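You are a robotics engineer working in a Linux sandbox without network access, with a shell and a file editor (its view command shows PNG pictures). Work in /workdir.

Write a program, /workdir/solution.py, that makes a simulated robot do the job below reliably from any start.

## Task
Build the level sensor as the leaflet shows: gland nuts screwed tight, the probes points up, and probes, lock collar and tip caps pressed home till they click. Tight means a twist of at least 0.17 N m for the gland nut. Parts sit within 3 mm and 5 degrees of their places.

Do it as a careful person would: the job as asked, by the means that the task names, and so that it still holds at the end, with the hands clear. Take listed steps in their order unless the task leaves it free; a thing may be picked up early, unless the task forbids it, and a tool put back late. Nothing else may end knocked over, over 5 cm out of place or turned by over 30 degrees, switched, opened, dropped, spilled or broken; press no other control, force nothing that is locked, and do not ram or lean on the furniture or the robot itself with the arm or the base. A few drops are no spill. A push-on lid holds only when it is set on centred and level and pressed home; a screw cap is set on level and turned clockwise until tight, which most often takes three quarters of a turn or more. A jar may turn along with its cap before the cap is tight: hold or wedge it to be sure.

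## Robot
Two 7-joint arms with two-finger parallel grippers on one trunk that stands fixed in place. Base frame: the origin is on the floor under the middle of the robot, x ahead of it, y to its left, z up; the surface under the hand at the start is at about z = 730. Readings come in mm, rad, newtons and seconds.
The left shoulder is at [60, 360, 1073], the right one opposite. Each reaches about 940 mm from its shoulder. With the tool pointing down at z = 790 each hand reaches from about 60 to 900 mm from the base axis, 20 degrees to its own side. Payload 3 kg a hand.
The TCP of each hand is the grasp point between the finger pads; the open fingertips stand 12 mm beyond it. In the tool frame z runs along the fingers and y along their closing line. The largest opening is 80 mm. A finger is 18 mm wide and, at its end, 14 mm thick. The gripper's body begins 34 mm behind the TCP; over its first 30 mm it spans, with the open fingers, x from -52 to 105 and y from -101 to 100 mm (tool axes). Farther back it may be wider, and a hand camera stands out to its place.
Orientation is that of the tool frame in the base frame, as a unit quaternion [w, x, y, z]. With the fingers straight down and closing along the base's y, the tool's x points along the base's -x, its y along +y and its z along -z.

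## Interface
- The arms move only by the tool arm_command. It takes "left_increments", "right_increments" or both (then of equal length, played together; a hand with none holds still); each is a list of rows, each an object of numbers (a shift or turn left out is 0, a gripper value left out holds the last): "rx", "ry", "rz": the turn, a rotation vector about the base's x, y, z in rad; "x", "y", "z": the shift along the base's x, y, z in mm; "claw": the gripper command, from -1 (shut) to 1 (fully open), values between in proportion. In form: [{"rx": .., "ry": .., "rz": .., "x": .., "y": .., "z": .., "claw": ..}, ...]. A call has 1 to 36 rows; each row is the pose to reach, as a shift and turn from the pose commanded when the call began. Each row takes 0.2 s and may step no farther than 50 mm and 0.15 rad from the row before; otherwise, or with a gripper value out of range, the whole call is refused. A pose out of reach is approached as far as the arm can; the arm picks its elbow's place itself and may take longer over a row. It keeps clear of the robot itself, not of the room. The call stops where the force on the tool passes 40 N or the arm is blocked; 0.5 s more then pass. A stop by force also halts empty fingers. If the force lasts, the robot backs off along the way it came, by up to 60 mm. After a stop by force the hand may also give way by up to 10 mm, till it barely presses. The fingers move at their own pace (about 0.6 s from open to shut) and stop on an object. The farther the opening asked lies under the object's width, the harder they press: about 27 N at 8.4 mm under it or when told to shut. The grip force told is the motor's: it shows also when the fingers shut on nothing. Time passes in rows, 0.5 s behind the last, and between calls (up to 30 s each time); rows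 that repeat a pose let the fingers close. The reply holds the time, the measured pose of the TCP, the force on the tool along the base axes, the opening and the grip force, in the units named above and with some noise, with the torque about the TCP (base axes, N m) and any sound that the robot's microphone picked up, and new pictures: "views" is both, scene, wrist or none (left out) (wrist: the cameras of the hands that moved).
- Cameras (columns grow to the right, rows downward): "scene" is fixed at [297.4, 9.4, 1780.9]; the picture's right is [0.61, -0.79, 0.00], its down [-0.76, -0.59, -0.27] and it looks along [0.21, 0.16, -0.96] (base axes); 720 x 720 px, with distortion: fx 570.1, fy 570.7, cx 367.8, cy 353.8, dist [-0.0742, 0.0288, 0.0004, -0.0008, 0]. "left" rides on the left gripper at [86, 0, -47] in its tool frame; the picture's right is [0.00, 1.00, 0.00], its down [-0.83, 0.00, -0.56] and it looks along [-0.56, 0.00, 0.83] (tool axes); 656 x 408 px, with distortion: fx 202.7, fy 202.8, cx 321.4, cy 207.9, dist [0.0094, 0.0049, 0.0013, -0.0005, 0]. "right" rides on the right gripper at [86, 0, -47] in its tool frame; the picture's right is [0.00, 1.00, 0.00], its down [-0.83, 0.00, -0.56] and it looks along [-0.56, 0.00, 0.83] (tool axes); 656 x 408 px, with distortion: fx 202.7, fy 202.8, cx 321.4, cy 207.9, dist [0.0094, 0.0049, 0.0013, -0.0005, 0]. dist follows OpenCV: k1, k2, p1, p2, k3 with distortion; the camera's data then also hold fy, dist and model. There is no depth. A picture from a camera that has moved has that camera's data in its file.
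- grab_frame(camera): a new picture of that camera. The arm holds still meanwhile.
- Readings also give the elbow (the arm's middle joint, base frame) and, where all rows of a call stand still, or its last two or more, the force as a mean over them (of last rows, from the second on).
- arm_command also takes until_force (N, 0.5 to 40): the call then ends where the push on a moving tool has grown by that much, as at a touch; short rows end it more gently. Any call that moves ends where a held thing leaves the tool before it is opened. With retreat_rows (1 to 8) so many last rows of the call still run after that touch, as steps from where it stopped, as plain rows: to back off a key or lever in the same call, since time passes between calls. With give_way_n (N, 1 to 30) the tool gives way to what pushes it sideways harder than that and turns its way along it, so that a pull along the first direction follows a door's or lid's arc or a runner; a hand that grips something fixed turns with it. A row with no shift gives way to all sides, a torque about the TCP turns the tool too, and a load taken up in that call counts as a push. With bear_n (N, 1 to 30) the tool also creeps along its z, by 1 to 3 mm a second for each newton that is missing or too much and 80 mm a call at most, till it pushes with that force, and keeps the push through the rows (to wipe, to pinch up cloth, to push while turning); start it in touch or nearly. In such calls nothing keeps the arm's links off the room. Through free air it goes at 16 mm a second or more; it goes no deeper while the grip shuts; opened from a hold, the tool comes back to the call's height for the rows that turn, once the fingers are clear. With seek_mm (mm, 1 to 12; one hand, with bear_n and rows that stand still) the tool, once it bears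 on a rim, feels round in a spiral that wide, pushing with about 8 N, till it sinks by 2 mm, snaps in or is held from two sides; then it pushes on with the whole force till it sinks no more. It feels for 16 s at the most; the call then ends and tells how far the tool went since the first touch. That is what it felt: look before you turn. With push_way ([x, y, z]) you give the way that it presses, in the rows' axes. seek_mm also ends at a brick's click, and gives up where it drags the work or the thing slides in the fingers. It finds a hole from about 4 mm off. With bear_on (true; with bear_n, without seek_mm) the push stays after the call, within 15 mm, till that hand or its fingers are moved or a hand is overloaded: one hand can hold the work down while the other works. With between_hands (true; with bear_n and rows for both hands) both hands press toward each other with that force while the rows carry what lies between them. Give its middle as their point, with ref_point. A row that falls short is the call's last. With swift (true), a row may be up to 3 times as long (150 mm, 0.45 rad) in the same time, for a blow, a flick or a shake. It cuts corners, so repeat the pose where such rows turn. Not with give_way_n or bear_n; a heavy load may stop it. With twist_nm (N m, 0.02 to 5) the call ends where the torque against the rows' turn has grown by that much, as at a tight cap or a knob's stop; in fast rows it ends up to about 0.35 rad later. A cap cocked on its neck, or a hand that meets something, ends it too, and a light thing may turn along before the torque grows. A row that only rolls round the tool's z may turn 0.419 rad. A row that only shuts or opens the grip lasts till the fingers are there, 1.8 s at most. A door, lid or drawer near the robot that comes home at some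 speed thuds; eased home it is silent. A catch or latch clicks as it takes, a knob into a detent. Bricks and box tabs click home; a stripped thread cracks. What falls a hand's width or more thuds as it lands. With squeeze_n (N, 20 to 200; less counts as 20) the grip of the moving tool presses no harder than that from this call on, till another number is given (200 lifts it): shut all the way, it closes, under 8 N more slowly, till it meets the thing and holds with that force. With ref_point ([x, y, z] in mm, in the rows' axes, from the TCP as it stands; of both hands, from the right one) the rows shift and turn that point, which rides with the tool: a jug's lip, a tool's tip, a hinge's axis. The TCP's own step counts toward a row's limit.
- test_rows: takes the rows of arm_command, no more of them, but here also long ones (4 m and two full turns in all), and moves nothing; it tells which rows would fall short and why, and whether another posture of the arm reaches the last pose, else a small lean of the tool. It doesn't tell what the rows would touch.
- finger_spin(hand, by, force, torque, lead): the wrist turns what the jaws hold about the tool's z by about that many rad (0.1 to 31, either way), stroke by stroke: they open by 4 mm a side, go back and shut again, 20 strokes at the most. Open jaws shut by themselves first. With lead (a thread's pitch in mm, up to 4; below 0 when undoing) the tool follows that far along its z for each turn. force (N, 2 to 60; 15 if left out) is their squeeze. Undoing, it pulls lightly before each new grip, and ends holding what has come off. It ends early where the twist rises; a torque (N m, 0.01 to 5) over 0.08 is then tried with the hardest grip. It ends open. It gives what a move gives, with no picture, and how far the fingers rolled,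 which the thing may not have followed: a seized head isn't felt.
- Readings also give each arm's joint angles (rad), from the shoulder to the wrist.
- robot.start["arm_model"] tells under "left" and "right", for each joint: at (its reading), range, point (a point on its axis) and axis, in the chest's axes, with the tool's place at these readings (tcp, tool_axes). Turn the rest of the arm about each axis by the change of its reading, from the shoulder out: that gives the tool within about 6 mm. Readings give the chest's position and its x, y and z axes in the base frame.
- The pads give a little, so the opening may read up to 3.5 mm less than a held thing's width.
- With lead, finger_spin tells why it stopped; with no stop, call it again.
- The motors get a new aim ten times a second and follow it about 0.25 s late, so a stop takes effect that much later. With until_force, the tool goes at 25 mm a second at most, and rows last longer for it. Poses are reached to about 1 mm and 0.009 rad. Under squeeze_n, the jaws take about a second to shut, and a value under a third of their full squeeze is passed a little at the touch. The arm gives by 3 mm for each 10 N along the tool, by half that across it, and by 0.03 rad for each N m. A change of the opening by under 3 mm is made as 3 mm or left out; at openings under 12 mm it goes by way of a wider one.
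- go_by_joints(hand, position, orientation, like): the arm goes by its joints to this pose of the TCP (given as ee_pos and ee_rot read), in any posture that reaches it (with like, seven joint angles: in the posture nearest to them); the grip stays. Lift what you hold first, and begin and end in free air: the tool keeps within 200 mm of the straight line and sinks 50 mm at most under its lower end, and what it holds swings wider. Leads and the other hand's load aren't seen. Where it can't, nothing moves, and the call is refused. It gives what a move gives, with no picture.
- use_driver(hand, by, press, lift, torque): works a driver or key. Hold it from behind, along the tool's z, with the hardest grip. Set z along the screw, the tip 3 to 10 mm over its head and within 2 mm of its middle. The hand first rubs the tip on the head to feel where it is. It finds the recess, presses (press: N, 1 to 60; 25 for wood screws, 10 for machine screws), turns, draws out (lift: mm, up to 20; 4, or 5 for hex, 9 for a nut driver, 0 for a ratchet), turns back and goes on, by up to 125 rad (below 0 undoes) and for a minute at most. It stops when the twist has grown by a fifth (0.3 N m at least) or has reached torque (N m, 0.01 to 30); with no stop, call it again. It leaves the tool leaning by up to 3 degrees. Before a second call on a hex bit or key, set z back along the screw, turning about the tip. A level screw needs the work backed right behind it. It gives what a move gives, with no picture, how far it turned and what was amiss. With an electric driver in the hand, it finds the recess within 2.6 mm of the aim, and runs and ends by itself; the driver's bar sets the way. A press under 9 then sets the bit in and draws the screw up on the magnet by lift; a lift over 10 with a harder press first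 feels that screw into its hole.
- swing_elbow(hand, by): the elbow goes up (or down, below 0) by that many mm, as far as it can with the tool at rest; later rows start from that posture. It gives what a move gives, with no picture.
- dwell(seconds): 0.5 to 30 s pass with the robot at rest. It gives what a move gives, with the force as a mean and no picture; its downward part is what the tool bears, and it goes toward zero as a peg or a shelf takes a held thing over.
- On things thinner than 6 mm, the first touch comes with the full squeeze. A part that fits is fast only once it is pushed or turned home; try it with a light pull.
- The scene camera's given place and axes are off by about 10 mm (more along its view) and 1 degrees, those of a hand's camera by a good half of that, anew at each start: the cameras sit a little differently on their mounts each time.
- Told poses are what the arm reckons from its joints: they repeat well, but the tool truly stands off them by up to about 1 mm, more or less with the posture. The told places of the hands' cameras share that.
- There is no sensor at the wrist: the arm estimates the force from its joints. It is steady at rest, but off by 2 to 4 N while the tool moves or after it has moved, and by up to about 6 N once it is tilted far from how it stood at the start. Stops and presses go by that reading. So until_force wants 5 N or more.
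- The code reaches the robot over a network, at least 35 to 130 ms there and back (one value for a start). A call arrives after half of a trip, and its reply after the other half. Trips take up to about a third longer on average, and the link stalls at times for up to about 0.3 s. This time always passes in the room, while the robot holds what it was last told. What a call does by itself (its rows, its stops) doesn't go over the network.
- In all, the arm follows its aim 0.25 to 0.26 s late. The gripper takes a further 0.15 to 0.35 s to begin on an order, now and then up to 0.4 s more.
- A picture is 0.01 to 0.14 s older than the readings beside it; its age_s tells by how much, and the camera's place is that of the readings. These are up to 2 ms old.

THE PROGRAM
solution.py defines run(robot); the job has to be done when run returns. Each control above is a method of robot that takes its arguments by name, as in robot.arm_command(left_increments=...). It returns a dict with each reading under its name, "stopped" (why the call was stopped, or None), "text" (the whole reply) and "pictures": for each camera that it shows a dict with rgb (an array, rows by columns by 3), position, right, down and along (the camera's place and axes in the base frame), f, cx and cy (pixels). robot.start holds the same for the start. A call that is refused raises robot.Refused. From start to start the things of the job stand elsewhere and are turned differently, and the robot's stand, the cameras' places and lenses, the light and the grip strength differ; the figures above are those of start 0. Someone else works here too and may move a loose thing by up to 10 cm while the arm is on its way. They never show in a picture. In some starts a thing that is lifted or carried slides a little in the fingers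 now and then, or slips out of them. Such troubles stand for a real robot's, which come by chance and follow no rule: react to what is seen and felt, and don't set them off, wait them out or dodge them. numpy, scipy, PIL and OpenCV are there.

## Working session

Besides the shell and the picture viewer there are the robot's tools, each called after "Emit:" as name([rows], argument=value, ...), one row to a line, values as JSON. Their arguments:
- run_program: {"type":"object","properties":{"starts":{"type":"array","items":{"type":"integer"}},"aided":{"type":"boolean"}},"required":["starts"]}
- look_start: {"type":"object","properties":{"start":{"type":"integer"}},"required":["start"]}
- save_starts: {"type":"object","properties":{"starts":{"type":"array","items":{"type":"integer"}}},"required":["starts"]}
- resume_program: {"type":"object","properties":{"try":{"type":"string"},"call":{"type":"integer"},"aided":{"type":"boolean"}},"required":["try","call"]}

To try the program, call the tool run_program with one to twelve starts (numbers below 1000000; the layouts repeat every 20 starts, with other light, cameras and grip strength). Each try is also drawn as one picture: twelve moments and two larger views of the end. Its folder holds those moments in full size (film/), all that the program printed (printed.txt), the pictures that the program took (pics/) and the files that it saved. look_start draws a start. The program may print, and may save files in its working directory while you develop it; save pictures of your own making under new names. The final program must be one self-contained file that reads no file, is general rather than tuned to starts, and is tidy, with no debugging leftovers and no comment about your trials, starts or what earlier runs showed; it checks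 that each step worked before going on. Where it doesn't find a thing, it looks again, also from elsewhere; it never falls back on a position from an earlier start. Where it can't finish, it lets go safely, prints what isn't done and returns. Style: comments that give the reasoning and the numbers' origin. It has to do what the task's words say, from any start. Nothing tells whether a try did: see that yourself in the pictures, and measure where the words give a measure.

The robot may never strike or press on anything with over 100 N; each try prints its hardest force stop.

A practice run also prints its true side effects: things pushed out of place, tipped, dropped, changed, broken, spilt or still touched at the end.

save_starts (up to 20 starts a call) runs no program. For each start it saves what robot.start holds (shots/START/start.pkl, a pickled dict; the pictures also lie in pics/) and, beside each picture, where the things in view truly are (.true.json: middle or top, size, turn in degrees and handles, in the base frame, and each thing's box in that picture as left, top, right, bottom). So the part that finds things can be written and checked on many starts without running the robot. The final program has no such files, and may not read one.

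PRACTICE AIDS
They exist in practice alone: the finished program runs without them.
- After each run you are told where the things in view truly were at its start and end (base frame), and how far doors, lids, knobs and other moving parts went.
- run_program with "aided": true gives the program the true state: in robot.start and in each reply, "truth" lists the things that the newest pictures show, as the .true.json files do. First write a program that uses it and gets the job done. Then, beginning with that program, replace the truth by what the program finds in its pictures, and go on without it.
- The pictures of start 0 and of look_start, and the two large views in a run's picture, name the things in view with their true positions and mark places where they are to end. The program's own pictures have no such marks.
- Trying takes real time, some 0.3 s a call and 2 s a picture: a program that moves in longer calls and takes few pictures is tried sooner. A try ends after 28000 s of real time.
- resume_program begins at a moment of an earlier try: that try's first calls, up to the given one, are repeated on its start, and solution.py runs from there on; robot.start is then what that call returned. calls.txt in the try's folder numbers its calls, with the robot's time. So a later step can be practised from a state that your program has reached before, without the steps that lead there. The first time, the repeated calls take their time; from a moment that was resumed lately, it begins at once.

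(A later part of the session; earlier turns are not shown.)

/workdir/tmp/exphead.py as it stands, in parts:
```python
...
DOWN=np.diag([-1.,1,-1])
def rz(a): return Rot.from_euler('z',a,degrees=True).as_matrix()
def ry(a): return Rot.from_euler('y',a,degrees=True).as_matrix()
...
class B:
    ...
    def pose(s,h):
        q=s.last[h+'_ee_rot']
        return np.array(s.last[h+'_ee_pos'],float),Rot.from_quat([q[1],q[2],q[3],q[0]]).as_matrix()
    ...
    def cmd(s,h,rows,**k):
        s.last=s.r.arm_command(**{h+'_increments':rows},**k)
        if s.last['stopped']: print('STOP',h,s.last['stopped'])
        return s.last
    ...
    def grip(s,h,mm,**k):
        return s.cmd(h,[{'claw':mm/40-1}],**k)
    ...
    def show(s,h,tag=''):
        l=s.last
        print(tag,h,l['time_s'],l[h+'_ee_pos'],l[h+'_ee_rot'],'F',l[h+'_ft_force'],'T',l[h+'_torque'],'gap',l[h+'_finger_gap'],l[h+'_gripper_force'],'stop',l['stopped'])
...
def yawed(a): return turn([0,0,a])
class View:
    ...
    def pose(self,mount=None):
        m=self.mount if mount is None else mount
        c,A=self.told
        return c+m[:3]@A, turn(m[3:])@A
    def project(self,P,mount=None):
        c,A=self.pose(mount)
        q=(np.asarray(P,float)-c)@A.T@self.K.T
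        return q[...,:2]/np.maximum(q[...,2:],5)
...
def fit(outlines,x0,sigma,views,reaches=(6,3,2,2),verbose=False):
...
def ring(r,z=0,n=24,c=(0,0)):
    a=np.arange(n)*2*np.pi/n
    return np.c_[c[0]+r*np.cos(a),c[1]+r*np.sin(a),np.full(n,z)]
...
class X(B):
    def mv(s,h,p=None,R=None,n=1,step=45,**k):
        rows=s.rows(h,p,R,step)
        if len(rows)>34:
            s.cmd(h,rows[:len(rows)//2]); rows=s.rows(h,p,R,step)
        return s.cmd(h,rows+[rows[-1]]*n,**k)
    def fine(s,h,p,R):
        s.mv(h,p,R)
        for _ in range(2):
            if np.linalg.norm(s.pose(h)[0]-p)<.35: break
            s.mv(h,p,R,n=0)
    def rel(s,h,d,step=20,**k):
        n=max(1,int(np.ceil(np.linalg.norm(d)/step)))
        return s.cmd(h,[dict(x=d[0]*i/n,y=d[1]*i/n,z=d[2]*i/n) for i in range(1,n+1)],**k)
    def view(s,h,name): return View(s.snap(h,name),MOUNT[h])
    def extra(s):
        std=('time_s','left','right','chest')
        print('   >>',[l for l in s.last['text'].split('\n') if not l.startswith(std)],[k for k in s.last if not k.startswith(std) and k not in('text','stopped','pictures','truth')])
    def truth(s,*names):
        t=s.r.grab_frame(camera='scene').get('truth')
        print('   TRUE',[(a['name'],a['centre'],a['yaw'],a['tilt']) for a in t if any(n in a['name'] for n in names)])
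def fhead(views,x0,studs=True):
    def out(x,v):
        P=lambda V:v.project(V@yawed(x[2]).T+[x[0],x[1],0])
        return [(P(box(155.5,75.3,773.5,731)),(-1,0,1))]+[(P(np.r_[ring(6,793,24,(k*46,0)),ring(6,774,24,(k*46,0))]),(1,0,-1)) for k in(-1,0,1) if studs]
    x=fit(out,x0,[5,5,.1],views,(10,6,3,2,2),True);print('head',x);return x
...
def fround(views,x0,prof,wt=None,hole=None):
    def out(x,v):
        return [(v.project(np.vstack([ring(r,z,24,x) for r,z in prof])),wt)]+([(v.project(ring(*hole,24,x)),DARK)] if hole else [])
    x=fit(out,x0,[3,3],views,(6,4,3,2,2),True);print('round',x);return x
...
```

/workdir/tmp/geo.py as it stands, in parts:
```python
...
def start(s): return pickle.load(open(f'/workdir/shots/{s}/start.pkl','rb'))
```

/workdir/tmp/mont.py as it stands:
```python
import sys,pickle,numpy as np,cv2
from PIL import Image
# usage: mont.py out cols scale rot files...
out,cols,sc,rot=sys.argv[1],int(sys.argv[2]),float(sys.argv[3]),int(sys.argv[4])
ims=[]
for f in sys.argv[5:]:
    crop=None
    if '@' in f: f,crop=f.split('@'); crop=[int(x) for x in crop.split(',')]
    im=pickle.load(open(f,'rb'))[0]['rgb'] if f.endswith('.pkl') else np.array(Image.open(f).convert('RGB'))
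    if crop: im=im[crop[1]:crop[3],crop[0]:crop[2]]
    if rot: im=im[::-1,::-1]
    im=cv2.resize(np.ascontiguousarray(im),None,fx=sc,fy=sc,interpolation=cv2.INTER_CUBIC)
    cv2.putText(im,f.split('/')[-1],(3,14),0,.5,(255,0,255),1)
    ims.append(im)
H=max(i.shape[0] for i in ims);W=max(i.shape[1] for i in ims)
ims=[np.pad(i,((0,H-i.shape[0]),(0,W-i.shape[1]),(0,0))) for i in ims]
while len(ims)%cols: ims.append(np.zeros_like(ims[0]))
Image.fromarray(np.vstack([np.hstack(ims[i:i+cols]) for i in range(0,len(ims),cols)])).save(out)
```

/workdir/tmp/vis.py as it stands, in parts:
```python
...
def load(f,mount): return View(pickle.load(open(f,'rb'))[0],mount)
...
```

View /workdir/start0/pics/000_scene.png

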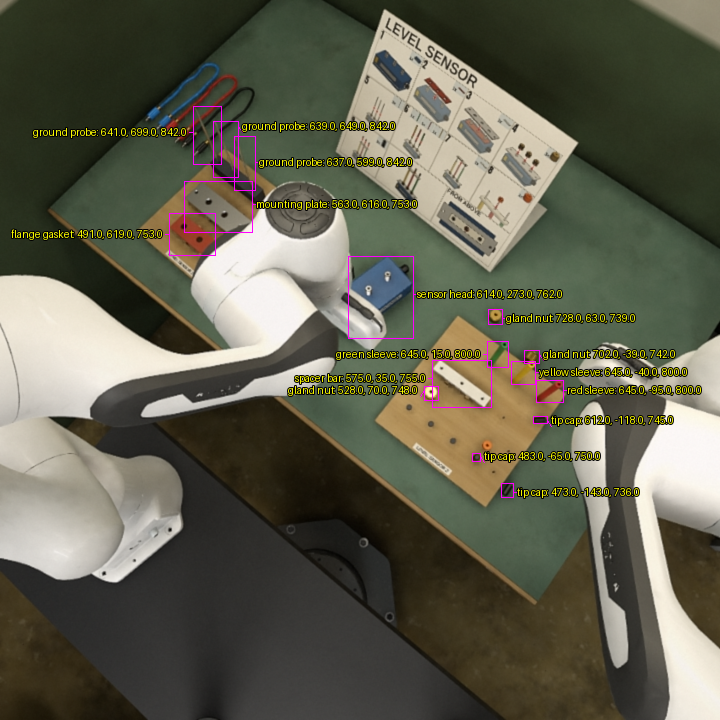

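```bash
cd /workdir; cat solution.py | tail -70; ls runs/007_start0 runs/007_start0/film; tail -20 runs/007_start0/calls.txt; cat runs/007_start0/printed.txt | tail -30
```

```text
    def rel(s,h,d,step=20,**k):
        n=max(1,int(np.ceil(np.linalg.norm(d)/step)))
        return s.cmd(h,[dict(x=d[0]*i/n,y=d[1]*i/n,z=d[2]*i/n) for i in range(1,n+1)],**k)
    def view(s,h,name): return View(s.snap(h,name),MOUNT[h])
    def extra(s):
        std=('time_s','left','right','chest')
        print('   >>',[l for l in s.last['text'].split('\n') if not l.startswith(std)],[k for k in s.last if not k.startswith(std) and k not in('text','stopped','pictures','truth')])
    def truth(s,*names):
        t=s.r.grab_frame(camera='scene').get('truth')
        print('   TRUE',[(a['name'],a['centre'],a['yaw'],a['tilt']) for a in t if any(n in a['name'] for n in names)])
def fhead(views,x0,studs=True):
    def out(x,v):
        P=lambda V:v.project(V@yawed(x[2]).T+[x[0],x[1],0])
        return [(P(box(155.5,75.3,773.5,731)),(-1,0,1))]+[(P(np.r_[ring(6,793,24,(k*46,0)),ring(6,774,24,(k*46,0))]),(1,0,-1)) for k in(-1,0,1) if studs]
    x=fit(out,x0,[5,5,.1],views,(10,6,3,2,2),True);print('head',x);return x
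def fbar(views,x0,l,w,t,wt,r):
    def out(x,v):
        P=lambda V:v.project(V@yawed(x[2]).T+[x[0],x[1],751+t])
        return [(P(box(l,w,0,-t)),wt)]+[(P(ring(r,0,24,(k*46,0))),DARK) for k in(-1,0,1)]
    x=fit(out,x0,[5,5,.1],views,(8,4,3,2,2),True);print('bar',x);return x
def fround(views,x0,prof,wt=None,hole=None):
    def out(x,v):
        return [(v.project(np.vstack([ring(r,z,24,x) for r,z in prof])),wt)]+([(v.project(ring(*hole,24,x)),DARK)] if hole else [])
    x=fit(out,x0,[3,3],views,(6,4,3,2,2),True);print('round',x);return x
np.set_printoptions(suppress=True,precision=2,linewidth=150)
def nutp(z): return [(11.8,z),(11.8,z+14),(10.7,z+18)]
def run(robot):
    b=X(robot); L='left'; Rr='right'
    b.last=robot.dwell(seconds=.5)
    h=np.array([500.6,224.3,0])
    R=rz(-92)@DOWN
    b.grip(L,66); b.mv(L,[563,440,850],R); b.mv(L,[561,555,830],R)
    x=fbar([b.view(L,'plate0')],[563.6,614.6,np.radians(-92)],183,49.5,5,None,6.6)
    R=yawed(x[2])@DOWN; g=np.r_[x[:2],0]-58*R[:,0]
    b.fine(L,g+[0,0,790],R); b.rel(L,[0,0,-32],until_force=8); b.show(L,'down'); b.last=robot.dwell(seconds=1); b.show(L,'empty'); b.grip(L,0); zt=b.pose(L)[0][2]-751
    b.rel(L,[0,0,60]); b.last=robot.dwell(seconds=1); b.show(L,'lifted'); b.view(L,'plate1'); b.truth('plate','probe')
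    b.mv(L,[540,430,850],R)
    R=yawed(h[2])@DOWN
    b.fine(L,np.r_[h[:2],800+zt]-58*R[:,0],R); b.view(L,'plate2'); b.truth('plate')
    b.rel(L,[0,0,-22],step=5,until_force=5); b.show(L,'set')
    b.grip(L,62); b.rel(L,[0,0,60]); b.view(L,'plate3'); b.truth('head','gasket','plate')
    b.mv(L,[450,500,1000],DOWN)
    # lying nut: closed end faces away from the board
    b.grip(Rr,40); b.mv(Rr,[640,-39,930],rz(90)@DOWN); R=rz(183)@DOWN; b.mv(Rr,[702,-39,930],R); b.mv(Rr,[702,-39,800],R); b.show(Rr); b.view(Rr,'lie0')
    b.rel(Rr,[0,0,-55],until_force=8); b.grip(Rr,0); b.show(Rr,'grip'); b.rel(Rr,[0,0,180],step=45); b.view(Rr,'lie1')
    b.mv(Rr,[520,-150,930],rz(90)@DOWN); R=rz(0)@ry(58)@DOWN; b.mv(Rr,[520,-210,900],rz(0)@DOWN); b.mv(Rr,[520,-210,790],R); b.show(Rr,'tilted'); b.truth('nut')
    b.rel(Rr,[0,0,-48],step=10,until_force=5); b.show(Rr,'down'); b.truth('nut'); b.grip(Rr,44); b.rel(Rr,[0,0,80],step=40); b.truth('nut')
    b.mv(Rr,[520,-210,900],DOWN)
    t=[a for a in robot.grab_frame(camera='scene')['truth'] if 'nut' in a['name']]
    for k,a in enumerate(sorted(t,key=lambda a:a['centre'][0])):
        c=a['centre']; z0=c[2]-9; R=DOWN if k<2 else rz(90)@DOWN
        if k==2: R=rz(135)@DOWN
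        b.grip(Rr,40); b.mv(Rr,[c[0],c[1],900],R); b.mv(Rr,[c[0],c[1],z0+70],R)
        x=fround([b.view(Rr,f'nut{k}a')],c[:2],nutp(z0),None,(2.9,z0+18))
        b.fine(Rr,[x[0],x[1],z0+40],R); b.rel(Rr,[0,0,-22],until_force=8); b.grip(Rr,0); zt=b.pose(Rr)[0][2]-z0
        b.rel(Rr,[0,0,140],step=45)
        R=rz(90)@DOWN
        b.mv(Rr,[500,245,900],R); b.mv(Rr,[500,245,860],R); h=fhead([b.view(Rr,f'nut{k}b')],h,False)
        s=np.r_[h[:2],0]+yawed(h[2])@[46*(k-1),0,0]
        b.fine(Rr,s+[0,0,800+zt],R); b.view(Rr,f'nut{k}c')
        b.rel(Rr,[0,0,-15],step=3,until_force=5); b.show(Rr,'on stud'); print('bottom',b.pose(Rr)[0][2]-zt); b.truth('nut')
        if k==1:
            for i in range(7):
                b.grip(Rr,32); b.cmd(Rr,[{'rz':.4*j} for j in range(1,6)] if i==0 else [{'rz':.4*j} for j in range(1,11)]); b.grip(Rr,0)
                b.cmd(Rr,[{'rz':-.4*j,'z':-.095*j} for j in range(1,11)],twist_nm=.2); b.show(Rr,'stroke'); b.truth('nut')
                if b.last['stopped'] and i>2: break
        for i in range(2):
            b.last=robot.finger_spin(hand=Rr,by=31,force=15,torque=.25,lead=1.5); b.show(Rr,'spin'); b.extra(); b.truth('nut','head')
            if b.last['stopped']: break
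        b.rel(Rr,[0,0,90],step=45); b.view(Rr,f'nut{k}d'); print(b.last['right_joint angles']); b.mv(Rr,None,rz(60)@DOWN)
runs/007_start0:
calls.txt
film
film.png
lie0.pkl
lie1.pkl
nut0a.pkl
nut0b.pkl
nut0c.pkl
nut0d.pkl
nut1a.pkl
nut1b.pkl
nut1c.pkl
nut1d.pkl
nut2a.pkl
nut2b.pkl
nut2c.pkl
nut2d.pkl
pics
plate0.pkl
plate1.pkl
plate2.pkl
plate3.pkl
printed.txt
solution.py

runs/007_start0/film:
00_0s.png
01_26s.png
02_45s.png
03_62s.png
04_85s.png
05_96s.png
06_179s.png
07_251s.png
08_283s.png
09_313s.png
10_403s.png
11_475s.png
169 327.9 s arm_command
170 329.4 s arm_command
171 330.6 s arm_command
172 332.0 s arm_command
173 334.4 s arm_command
174 335.3 s arm_command
175 335.4 s grab_frame
176 336.6 s arm_command
177 337.4 s arm_command
178 338.2 s arm_command
179 338.3 s grab_frame
180 339.9 s arm_command
181 340.0 s grab_frame
182 403.2 s finger_spin
183 403.3 s grab_frame
184 469.8 s finger_spin
185 469.8 s grab_frame
186 470.8 s arm_command
187 470.9 s grab_frame
188 474.9 s arm_command
   TRUE [('gland nut', [454.0, 224.0, 792.0], -144.0, 0), ('gland nut', [728.0, 63.0, 739.0], -113.0, 0), ('gland nut', [702.0, -39.0, 742.0], -87.0, 90)]
stroke right 282.6 [499.7, 224.2, 833.7] [-0.001, 0.216, 0.976, -0.001] F [1.1, -0.7, -1.4] T [0.04, 0.02, 0.03] gap 0.0 21.5 stop None
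   TRUE [('gland nut', [454.0, 224.0, 792.0], -144.0, 0), ('gland nut', [728.0, 63.0, 739.0], -113.0, 0), ('gland nut', [702.0, -39.0, 742.0], -87.0, 90)]
stroke right 290.2 [499.1, 225.1, 833.1] [0.0, 0.217, 0.976, -0.002] F [-0.4, -1.1, -1.2] T [0.02, -0.18, -0.01] gap 0.0 21.0 stop None
   TRUE [('gland nut', [454.0, 224.0, 792.0], -144.0, 0), ('gland nut', [728.0, 63.0, 739.0], -113.0, 0), ('gland nut', [702.0, -39.0, 742.0], -87.0, 90)]
stroke right 297.8 [499.3, 224.8, 831.7] [0.0, 0.215, 0.977, -0.001] F [0.2, -0.2, -0.6] T [-0.07, -0.11, 0.02] gap 0.0 20.9 stop None
   TRUE [('gland nut', [454.0, 224.0, 792.0], -144.0, 0), ('gland nut', [728.0, 63.0, 739.0], -113.0, 0), ('gland nut', [702.0, -39.0, 742.0], -87.0, 90)]
stroke right 305.5 [499.3, 225.1, 830.8] [0.0, 0.214, 0.977, -0.001] F [-0.4, -0.8, -1.9] T [0.08, -0.13, 0.08] gap 0.0 20.7 stop None
   TRUE [('gland nut', [454.0, 224.0, 792.0], -144.0, 0), ('gland nut', [728.0, 63.0, 739.0], -113.0, 0), ('gland nut', [702.0, -39.0, 742.0], -87.0, 90)]
stroke right 313.3 [499.4, 225.0, 830.0] [0.001, 0.216, 0.976, -0.001] F [-0.2, 0.5, 0.3] T [-0.03, -0.1, -0.03] gap 0.0 21.4 stop None
   TRUE [('gland nut', [454.0, 224.0, 792.0], -144.0, 0), ('gland nut', [728.0, 63.0, 739.0], -113.0, 0), ('gland nut', [702.0, -39.0, 742.0], -87.0, 90)]
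spin right 315.5 [499.1, 225.2, 829.6] [0.001, 0.211, 0.978, -0.002] F [-1.0, 0.7, 0.4] T [-0.08, -0.17, -0.04] gap 0.0 21.0 stop the jaws are shut, and hold nothing
   >> ['stops so far: 2, the hardest at 40 N', 'fingers rolled: 0.0', 'strokes: 0', 'stopped: the jaws are shut, and hold nothing'] ['stops so far', 'fingers rolled', 'strokes']
   TRUE [('sensor head', [509.0, 225.0, 762.0], 1.0, 0), ('gland nut', [454.0, 224.0, 792.0], -144.0, 0), ('gland nut', [728.0, 63.0, 739.0], -113.0, 0), ('gland nut', [702.0, -39.0, 742.0], -87.0, 90)]
[0.929, 0.728, 0.0, 1.386, -0.003, 1.03, 1.354]
n 75 in 0.87 rms 0.339 sd [0.16 0.16]
round [727.71  62.72]
n 236 in 0.91 rms 0.462 sd [0.19 0.07 0.  ]
head [498.9  224.29   0.02]
STOP right stopped in row 5 (right hand): the force on the tool changed by as much as was asked; the commanded pose now lies on the row's line, as far along as the tool got
on stud right 339.9 [545.5, 224.9, 807.1] [-0.001, -0.705, 0.709, 0.002] F [-0.5, 0.0, -0.4] T [-0.08, -0.2, 0.1] gap 22.9 27.0 stop stopped in row 5 (right hand): the force on the tool changed by as much as was asked; the commanded pose now lies on the row's line, as far along as the tool got
bottom 788.8000000000001
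   TRUE [('gland nut', [454.0, 224.0, 792.0], -144.0, 0), ('gland nut', [546.0, 225.0, 798.0], -160.0, 0), ('gland nut', [702.0, -39.0, 742.0], -87.0, 90)]
spin right 403.2 [545.1, 224.8, 802.4] [-0.002, 0.507, 0.862, -0.001] F [-0.4, 1.0, -0.4] T [-0.18, -0.15, 0.03] gap 37.0 0.1 stop None
   >> ['stops so far: 2, the hardest at 40 N', 'fingers rolled: 18.326', 'strokes: 7'] ['stops so far', 'fingers rolled', 'strokes']
   TRUE [('sensor head', [509.0, 225.0, 762.0], 0.0, 0), ('gland nut', [453.0, 224.0, 792.0], -144.0, 0), ('gland nut', [545.0, 225.0, 794.0], -134.0, 0), ('gland nut', [702.0, -39.0, 742.0], -87.0, 90)]
spin right 469.8 [545.0, 223.9, 800.0] [-0.002, 0.51, 0.86, 0.001] F [-0.3, -0.3, -0.5] T [-0.04, -0.14, 0.06] gap 36.1 0.1 stop None
   >> ['stops so far: 2, the hardest at 40 N', 'fingers rolled: 15.708', 'strokes: 6'] ['stops so far', 'fingers rolled', 'strokes']
   TRUE [('sensor head', [509.0, 224.0, 762.0], 0.0, 0), ('gland nut', [453.0, 224.0, 792.0], -145.0, 0), ('gland nut', [545.0, 224.0, 792.0], -169.0, 0), ('gland nut', [702.0, -39.0, 742.0], -87.0, 90)]
[0.981, 0.881, -0.157, 1.206, 0.145, 1.061, 1.88]
```

View /workdir/runs/007_start0/film.png

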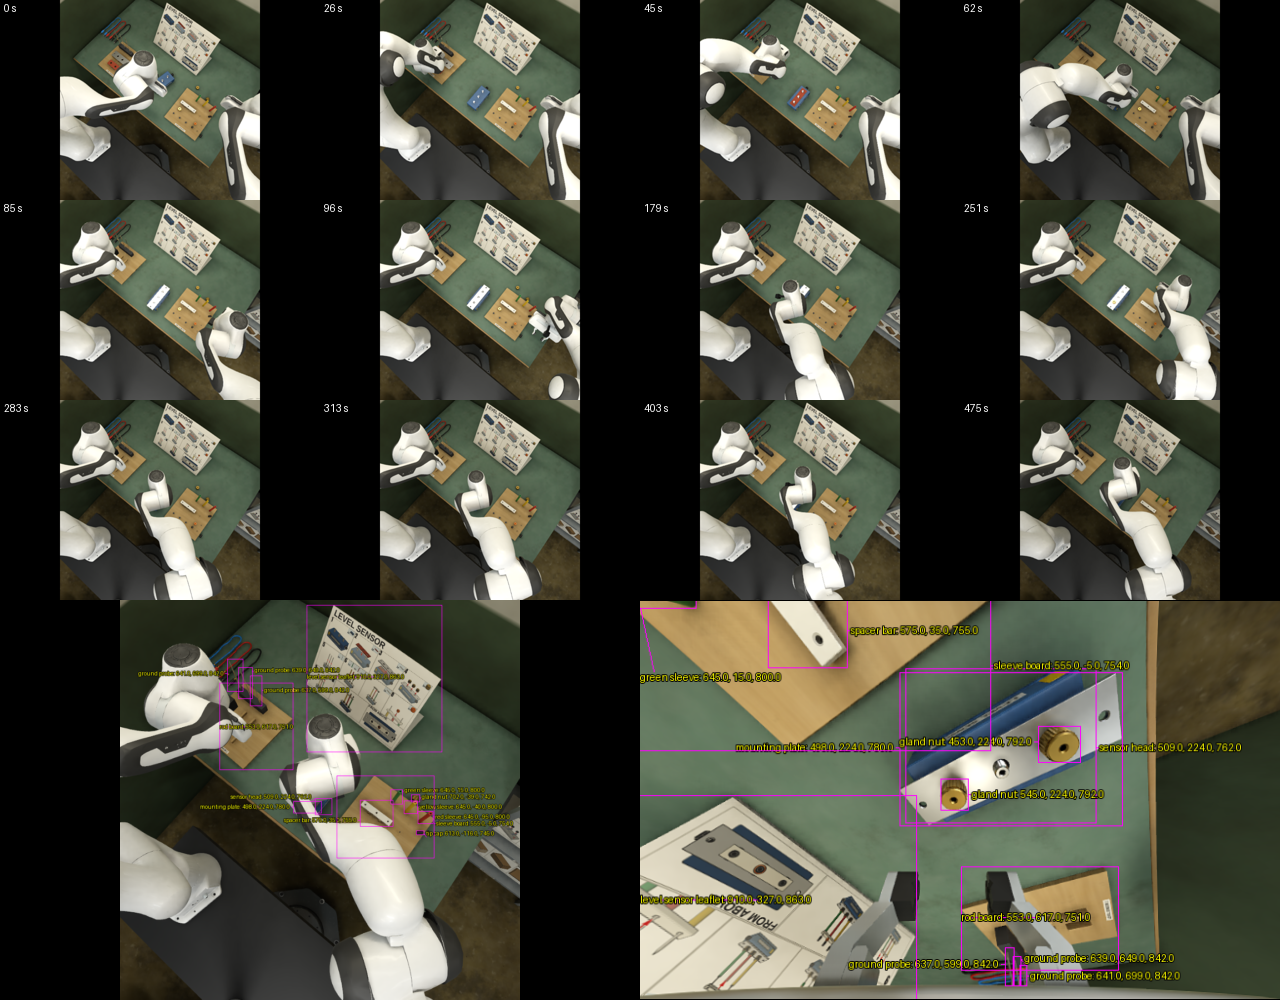

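```bash
cd /workdir; python tmp/mont.py tmp/a.png 2 1.2 1 runs/007_start0/lie0.pkl runs/007_start0/nut2a.pkl runs/007_start0/nut2b.pkl runs/007_start0/nut2c.pkl runs/007_start0/nut2d.pkl runs/007_start0/plate0.pkl; python - <<'E'
import pickle
s=pickle.load(open('/workdir/shots/0/start.pkl','rb'))
print(s.keys()); print(s['arm_model']); print(s['text'])
E
ls shots/0 shots/0/*; cat shots/0/pics/*scene*true* | head -c 1500
```

```text
dict_keys(['stopped', 'text', 'time_s', 'left_ee_pos', 'left_ee_rot', 'left_ft_force', 'left_torque', 'left_finger_gap', 'left_gripper_force', 'left_joint angles', 'left_elbow', 'right_ee_pos', 'right_ee_rot', 'right_ft_force', 'right_torque', 'right_finger_gap', 'right_gripper_force', 'right_joint angles', 'right_elbow', 'chest position', 'chest axes', 'pictures', 'arm_model'])
{'left': {'at': [0.13456, -0.26913, 0.12828, 2.5597, 0.04747, 0.85015, 0.2255], 'range': [[-2.86234, 2.86234], [-1.72788, 1.72788], [-2.86234, 2.86234], [0.10472, 3.03687], [-2.86234, 2.86234], [-0.57596, 3.12414], [-3.64774, 2.07694]], 'point': [[60.0, 360.0, 0.0], [60.0, 360.0, 0.0], [-23.3, 371.3, 304.6], [53.5, 350.2, 326.4], [386.5, 269.0, 134.7], [386.5, 269.0, 134.7], [472.2, 249.1, 27.6]], 'axis': [[0.0, 0.0, -1.0], [0.1341, 0.991, 0.0], [0.2635, -0.0357, -0.964], [0.2551, 0.9663, 0.034], [-0.7314, 0.1699, 0.6604], [0.2248, 0.9744, -0.0017], [0.001, 0.0015, 1.0]], 'slides': [False, False, False, False, False, False, False], 'tcp': [472.1, 249.0, -72.4], 'tool_axes': [[-1.0, 0.0012, 0.001], [0.0012, 1.0, -0.0015], [-0.001, -0.0015, -1.0]]}, 'right': {'at': [0.20979, -0.00262, 0.14015, 2.02406, 0.00035, 1.12033, 0.34994], 'range': [[-2.86234, 2.86234], [-1.72788, 1.72788], [-2.86234, 2.86234], [0.10472, 3.03687], [-2.86234, 2.86234], [-0.57596, 3.12414], [-3.64774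, 2.07694]], 'point': [[60.0, -360.0, 0.0], [60.0, -360.0, 0.0], [59.2, -360.2, 316.0], [136.7, -331.9, 316.2], [495.2, -201.0, 223.2], [495.2, -201.0, 223.2], [577.8, -170.9, 116.2]], 'axis': [[0.0, 0.0, 1.0], [-0.2083, 0.9781, 0.0], [-0.0025, -0.0005, 1.0], [-0.343, 0.9394, -0.0004], [0.8456, 0.3086, -0.4356], [-0.3428, 0.9394, 0.0], [-0.0002, -0.0001, -1.0]], 'slides': [False, False, False, False, False, False, False], 'tcp': [577.8, -170.9, 16.2], 'tool_axes': [[-1.0, 0.0, 0.0002], [0.0, 1.0, -0.0001], [-0.0002, -0.0001, -1.0]]}}
time_s: 0.0
left_ee_pos: [472.0, 249.1, 1000.6]
left_ee_rot: [-0.001, 0.001, 1.0, -0.001]
left_ft_force: [0.0, 0.0, 0.0]
left_torque: [0.0, 0.0, 0.0]
left_finger_gap: 80.1
left_gripper_force: 0.0
left_joint angles: [0.134, -0.269, 0.127, 2.56, 0.047, 0.85, 0.225]
left_elbow: [53.1, 350.0, 1398.9]
right_ee_pos: [577.8, -170.9, 1089.2]
right_ee_rot: [0.0, 0.0, 1.0, 0.0]
right_ft_force: [0.0, 0.0, 0.0]
right_torque: [0.0, 0.0, 0.0]
right_finger_gap: 80.1
right_gripper_force: 0.0
right_joint angles: [0.209, -0.002, 0.14, 2.025, 0.0, 1.121, 0.349]
right_elbow: [136.9, -331.8, 1388.9]
chest position: [0.1, -0.1, 1073.0]
chest axes: [[1.0, 0.0, 0.0], [0.0, 1.0, 0.0], [0.0, 0.0, 1.0]]
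shots/0/start.pkl

shots/0:
pics
start.pkl

shots/0/pics:
000_left.json
000_left.png
000_left.true.json
000_right.json
000_right.png
000_right.true.json
000_scene.json
000_scene.png
000_scene.true.json
{"time_s": 0.0, "things": [{"name": "sensor head", "centre": [614.0, 273.0, 762.0], "size": [175.0, 76.0, 64.0], "yaw": -13.0, "tilt": 0, "foot_top_z": [730.0, 794.0], "box": [348, 256, 413, 338]}, {"name": "flange gasket", "centre": [491.0, 619.0, 753.0], "size": [136.0, 40.0, 4.0], "yaw": -92.0, "tilt": 0, "foot_top_z": [751.0, 755.0], "box": [169, 213, 215, 255]}, {"name": "mounting plate", "centre": [563.0, 616.0, 753.0], "size": [184.0, 50.0, 5.0], "yaw": -92.0, "tilt": 0, "foot_top_z": [751.0, 756.0], "box": [184, 181, 252, 232]}, {"name": "yellow sleeve", "centre": [645.0, -40.0, 800.0], "size": [12.0, 12.0, 122.0], "yaw": -90.0, "tilt": 0, "foot_top_z": [739.0, 861.0], "box": [511, 361, 535, 384]}, {"name": "red sleeve", "centre": [645.0, -95.0, 800.0], "size": [12.0, 12.0, 122.0], "yaw": -90.0, "tilt": 0, "foot_top_z": [739.0, 861.0], "box": [536, 380, 563, 402]}, {"name": "green sleeve", "centre": [645.0, 15.0, 800.0], "size": [12.0, 12.0, 122.0], "yaw": -90.0, "tilt": 0, "foot_top_z": [739.0, 861.0], "box": [487, 341, 508, 367]}, {"name": "spacer bar", "centre": [575.0, 35.0, 755.0], "size": [116.0, 22.0, 9.0], "yaw": -90.0, "tilt": 0, "foot_top_z": [751.0, 760.0], "box": [432, 360, 491, 407]}, {"name": "gland nut", "centre": [528.0, 70.0, 748.0], "size": [24.0, 24.0, 18.0], "yaw": 132.0, "tilt": 0, "foot_top_z": [739.0, 757.0], "box": [424, 386, 438, 400]}, {"name": "ground probe", "centre": [641.0, 699.0, 842.0], "size": [4.0, 4.0, 199.0], "yaw": -92.0, "tilt": 0
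```

View /workdir/tmp/a.png

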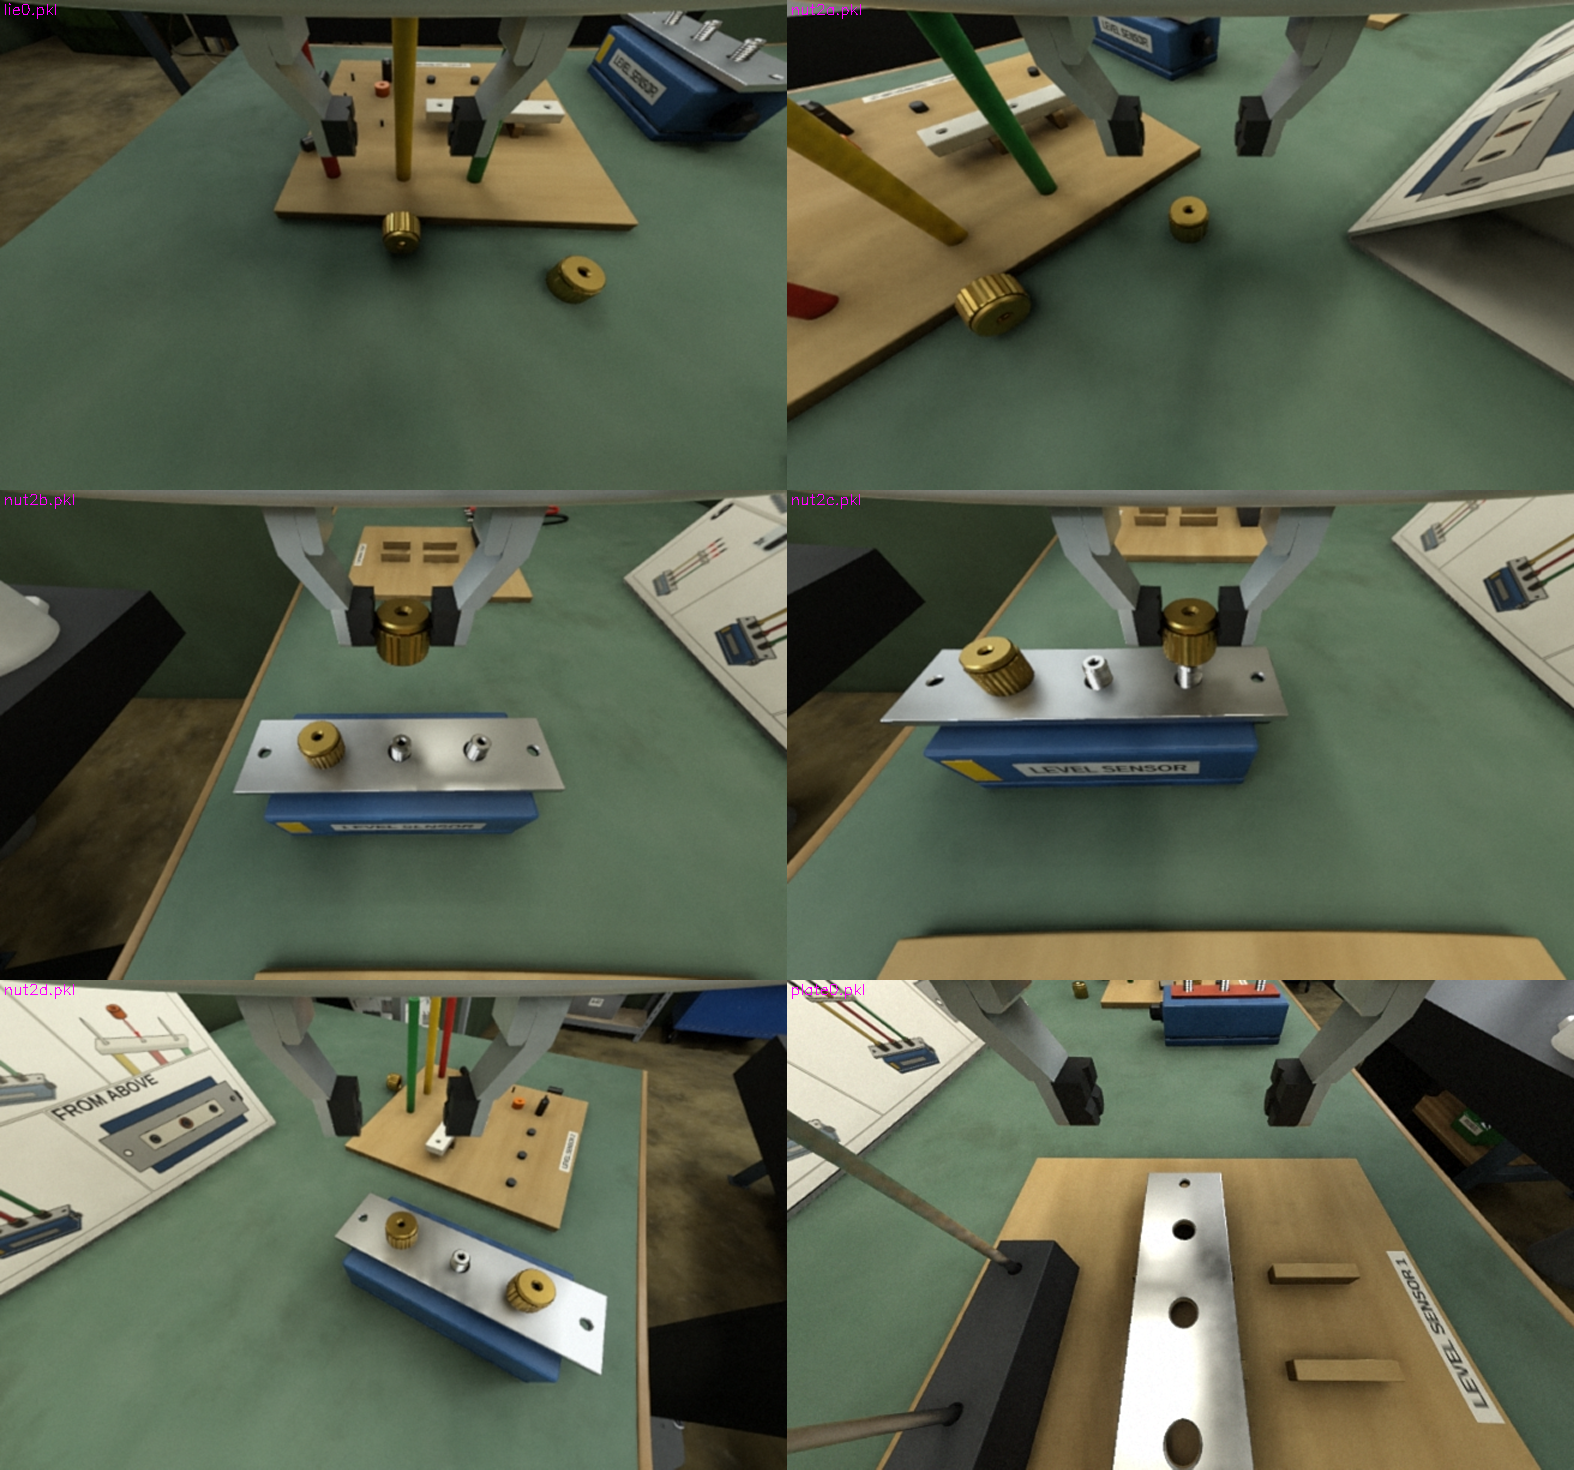

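```bash
cd /workdir; cat tmp/exphead.py > solution.py; cat >> solution.py <<'E'
def nutp(z): return [(11.8,z),(11.8,z+14),(10.7,z+18)]
def frod(views,x0,r,z0,z1,wt=None):
    def out(x,v): return [(v.project(np.vstack([ring(r,z0,12,x),ring(r,z1,12,x)])),wt)]
    x=fit(out,x0,[3,3],views,(8,5,3,2),True);print('rod',x);return x
def run(robot):
    b=X(robot); L='left'; Rr='right'
    b.last=robot.dwell(seconds=.5)
    print(robot.test_rows(right_increments=[{'x':600},{'x':0,'rz':3}]))
    # lying nut
    b.grip(Rr,40); b.mv(Rr,[640,-39,930],rz(90)@DOWN); R=rz(183)@ry(-12)@DOWN; b.mv(Rr,[725,-39,930],R); b.mv(Rr,[715,-39,800],R); b.show(Rr); b.view(Rr,'lie0')
    b.mv(Rr,[705,-39,760],R); b.rel(Rr,[0,0,-14],until_force=8); b.grip(Rr,0); b.show(Rr,'grip'); b.rel(Rr,[10,0,180],step=45); b.view(Rr,'lie1')
    b.mv(Rr,[520,-150,930],rz(90)@DOWN); R=rz(0)@ry(50)@DOWN; b.mv(Rr,[520,-210,900],rz(0)@DOWN); b.mv(Rr,[520,-210,775],R); b.show(Rr,'tilted'); b.truth('nut')
    b.rel(Rr,[0,0,-35],step=10,until_force=5); b.show(Rr,'down'); b.truth('nut'); b.grip(Rr,44); b.rel(Rr,[0,0,80],step=40); b.truth('nut')
    b.mv(Rr,[520,-210,830],DOWN); b.view(Rr,'lie2')
    c=min([a for a in robot.grab_frame(camera='right')['truth'] if 'nut' in a['name']],key=lambda a:a['centre'][1]); print(c); c=c['centre']
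    z0=730; R=DOWN
    b.mv(Rr,[c[0],c[1],z0+70],R)
    x=fround([b.view(Rr,'nuta')],c[:2],nutp(z0),None,(2.9,z0+18))
    b.fine(Rr,[x[0],x[1],z0+40],R); b.rel(Rr,[0,0,-22],until_force=8); b.grip(Rr,0); zt=b.pose(Rr)[0][2]-z0
    b.rel(Rr,[0,0,140],step=45)
    R=rz(90)@DOWN; h=np.array([499,224.3,0])
    b.mv(Rr,[500,245,900],R); b.mv(Rr,[500,245,860],R); h=fhead([b.view(Rr,'nutb')],h,False)
    s=np.r_[h[:2],0]
    b.fine(Rr,s+[0,0,800+zt],R); b.view(Rr,'nutc')
    b.rel(Rr,[0,0,-15],step=3,until_force=5); b.show(Rr,'on stud'); print('bottom',b.pose(Rr)[0][2]-zt)
    for i in range(11):
        b.grip(Rr,32); b.cmd(Rr,[{'rz':.4*j} for j in range(1,6)] if i==0 else [{'rz':.4*j} for j in range(1,11)]); b.grip(Rr,0)
        b.cmd(Rr,[{'rz':-.4*j,'z':-.095*j} for j in range(1,11)],twist_nm=.2); b.show(Rr,'stroke'); b.truth('nut')
        if b.last['stopped']: break
    for k in (0,1):
        if k:
            b.rel(Rr,[0,0,40]); b.fine(Rr,s+[46,0,830],R); b.fine(Rr,s+[46,0,801],R)
        b.last=robot.finger_spin(hand=Rr,by=31,force=15,torque=.25,lead=1.5); b.show(Rr,'spin'); b.extra(); b.truth('nut','head')
    b.rel(Rr,[0,0,90],step=45); b.mv(Rr,[500,60,830],rz(90)@ry(-15)@DOWN)
    for k,c in enumerate([(637,599),(639,649),(641,699)]):
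        b.grip(L,30)
        b.mv(L,[c[0],c[1]-100,1010],rz(0)@DOWN)
        b.mv(L,[c[0],c[1],965],rz(50)@DOWN); v1=b.view(L,f'pr{k}a')
        b.mv(L,[c[0],c[1],965],rz(0)@DOWN); v2=b.view(L,f'pr{k}b')
        x=frod([v1,v2],c,2,860,935)
        b.fine(L,[x[0],x[1],928],DOWN); b.view(L,f'pr{k}c'); b.grip(L,0); b.show(L,'grip'); b.view(L,f'pr{k}d'); zt=b.pose(L)[0][2]-743
        b.rel(L,[0,0,90],step=30); b.show(L,'lifted'); b.view(L,f'pr{k}e'); b.truth('probe')
        R=rz(-90)@DOWN
        b.mv(L,[540,450,1020],R); b.mv(L,[499,224,1020],R)
        h=fhead([b.view(L,f'pr{k}f')],h,False); s=np.r_[h[:2],0]+yawed(h[2])@[46*(k-1),0,0]
        b.fine(L,s+[0,0,806+zt],R); b.show(L,'above'); b.view(L,f'pr{k}g'); b.view(Rr,f'pr{k}G'); b.truth('probe')
        b.rel(L,[0,0,-45],step=3,until_force=5); b.show(L,'in'); print('bottom',b.pose(L)[0][2]-zt); b.extra()
        if b.pose(L)[0][2]-zt>790:
            b.cmd(L,[{}]*3,bear_n=10,seek_mm=5); b.show(L,'seek'); b.extra(); print('bottom',b.pose(L)[0][2]-zt)
            b.rel(L,[0,0,-35],step=3,until_force=5); b.show(L,'in'); print('bottom',b.pose(L)[0][2]-zt); b.extra()
        for j in range(8):
            b.rel(L,[0,0,-1.5]); b.show(L,'push'); print('bottom',b.pose(L)[0][2]-zt); b.extra()
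            if b.last['left_ft_force'][2]>30 or b.last['stopped']: break
        b.view(L,f'pr{k}h'); b.view(Rr,f'pr{k}H')
        b.grip(L,30); b.rel(L,[0,0,70],step=35); b.view(L,f'pr{k}i'); b.truth('probe','head')
    b.mv(L,[450,500,1050],DOWN)
E
```

```text
(no output)
```

Emit:
resume_program(try="007_start0", call=188, aided=true)

```text
start 0: the program ran to its end; ended at 804 s after 175 calls; force stops 2, the hardest at 40 N; side effects: none; picture: runs/008_start0/film.png
truly, at the start (base frame, mm): sensor head middle [614.0, 273.0, 762.0], turned -13.0 degrees; flange gasket middle [491.0, 619.0, 753.0], turned -92.0 degrees; mounting plate middle [563.0, 616.0, 753.0], turned -92.0 degrees; yellow sleeve middle [645.0, -40.0, 800.0], turned -90.0 degrees; red sleeve middle [645.0, -95.0, 800.0], turned -90.0 degrees; green sleeve middle [645.0, 15.0, 800.0], turned -90.0 degrees; spacer bar middle [575.0, 35.0, 755.0], turned -90.0 degrees; gland nut middle [528.0, 70.0, 748.0], turned 132.0 degrees; ground probe middle [641.0, 699.0, 842.0], turned -92.0 degrees; tip cap middle [483.0, -65.0, 750.0], turned -90.0 degrees; gland nut middle [728.0, 63.0, 739.0], turned -113.0 degrees; ground probe middle [639.0, 649.0, 842.0], turned -92.0 degrees; tip cap middle [473.0, -143.0, 736.0], turned -89.0 degrees; gland nut middle [702.0, -39.0, 742.0], turned -87.0 degrees; ground probe middle [637.0, 599.0, 842.0], turned -92.0 degrees; tip cap middle [612.0, -118.0, 745.0], turned 35.0 degrees
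truly, at the end (base frame, mm): sensor head middle [509.0, 225.0, 762.0], turned 0.0 degrees; flange gasket middle [498.0, 225.0, 776.0], turned 0.0 degrees; mounting plate middle [498.0, 225.0, 780.0], turned 0.0 degrees; yellow sleeve middle [645.0, -40.0, 800.0], turned -87.0 degrees; red sleeve middle [645.0, -95.0, 800.0], turned -90.0 degrees; green sleeve middle [645.0, 15.0, 800.0], turned -90.0 degrees; spacer bar middle [575.0, 35.0, 755.0], turned -90.0 degrees; gland nut middle [453.0, 225.0, 792.0], turned -145.0 degrees; ground probe middle [549.0, 348.0, 755.0], turned -176.0 degrees; gland nut middle [545.0, 225.0, 792.0], turned -171.0 degrees; ground probe middle [499.0, 224.0, 865.0], turned 176.0 degrees; gland nut middle [499.0, 225.0, 793.0], turned 162.0 degrees; ground probe middle [454.0, 225.0, 865.0], turned 176.0 degrees; tip cap middle [613.0, -116.0, 745.0], turned 46.0 degrees; lock collar middle [514.0, -68.0, 744.0], turned -134.0 degrees; sleeve board middle [555.0, -5.0, 754.0], turned -90.0 degrees
7.5, 985.8] [0.0, 0.706, 0.708, 0.001] F [-1.4, 3.2, -0.3] T [-0.41, -0.13, -0.16] gap 3.3 27.0 stop stopped in row 2 (left hand): the force on the tool changed by as much as was asked; the commanded pose now lies on the row's line, as far along as the tool got
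bottom 799.6999999999999
   >> ['stops so far: 2, the hardest at 40 N', "stopped in row 2 (left hand): the force on the tool changed by as much as was asked; the commanded pose now lies on the row's line, as far along as the tool got"] ['stops so far', 'stopped in row 2 (left hand)']
push left 791.9 [547.6, 228.0, 985.8] [0.001, 0.706, 0.708, 0.001] F [-1.5, 2.6, 2.2] T [-0.42, -0.13, -0.18] gap 3.3 27.4 stop None
bottom 799.6999999999999
   >> ['stops so far: 2, the hardest at 40 N'] ['stops so far']
push left 792.6 [548.0, 227.7, 985.8] [0.001, 0.706, 0.708, 0.002] F [-2.0, 2.7, 4.9] T [-0.38, -0.15, -0.14] gap 3.3 26.9 stop None
bottom 799.6999999999999
   >> ['stops so far: 2, the hardest at 40 N'] ['stops so far']
push left 793.4 [548.1, 227.6, 985.8] [0.001, 0.705, 0.709, 0.003] F [-1.8, 2.6, 9.2] T [-0.29, -0.1, -0.07] gap 3.3 26.9 stop None
bottom 799.6999999999999
   >> ['stops so far: 2, the hardest at 40 N'] ['stops so far']
push left 794.2 [548.5, 227.8, 985.8] [0.001, 0.706, 0.708, 0.003] F [-2.0, 2.1, 11.0] T [-0.35, -0.03, -0.11] gap 3.3 27.0 stop None
bottom 799.6999999999999
   >> ['stops so far: 2, the hardest at 40 N'] ['stops so far']
push left 795.0 [548.4, 227.7, 985.8] [0.002, 0.706, 0.708, 0.003] F [-2.0, 2.3, 13.2] T [-0.32, -0.02, -0.11] gap 3.3 27.5 stop None
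bottom 799.6999999999999
   >> ['stops so far: 2, the hardest at 40 N'] ['stops so far']
push left 795.8 [548.7, 227.6, 985.7] [0.002, 0.706, 0.708, 0.004] F [-2.2, 2.5, 17.1] T [-0.3, 0.01, -0.11] gap 3.3 27.3 stop None
bottom 799.6
   >> ['stops so far: 2, the hardest at 40 N'] ['stops so far']
push left 796.6 [549.1, 227.4, 985.7] [0.002, 0.706, 0.708, 0.004] F [-2.1, 2.3, 18.4] T [-0.23, 0.05, -0.11] gap 3.3 27.2 stop None
bottom 799.6
   >> ['stops so far: 2, the hardest at 40 N'] ['stops so far']
push left 797.4 [549.4, 227.8, 985.2] [0.003, 0.706, 0.708, 0.004] F [-2.2, 2.2, 21.7] T [-0.27, 0.06, -0.11] gap 3.5 27.3 stop None
bottom 799.1
   >> ['stops so far: 2, the hardest at 40 N'] ['stops so far']
   TRUE [('sensor head', [509.0, 225.0, 762.0], 0.0, 0), ('ground probe', [549.0, 348.0, 755.0], -176.0, 104), ('ground probe', [499.0, 224.0, 865.0], 176.0, 0), ('ground probe', [454.0, 225.0, 865.0], 176.0, 0)]
```

```bash
cd /workdir; ls runs
```

```text
002_start1
003_start0
004_start0
005_start0
006_start0
007_start0
008_start0
```

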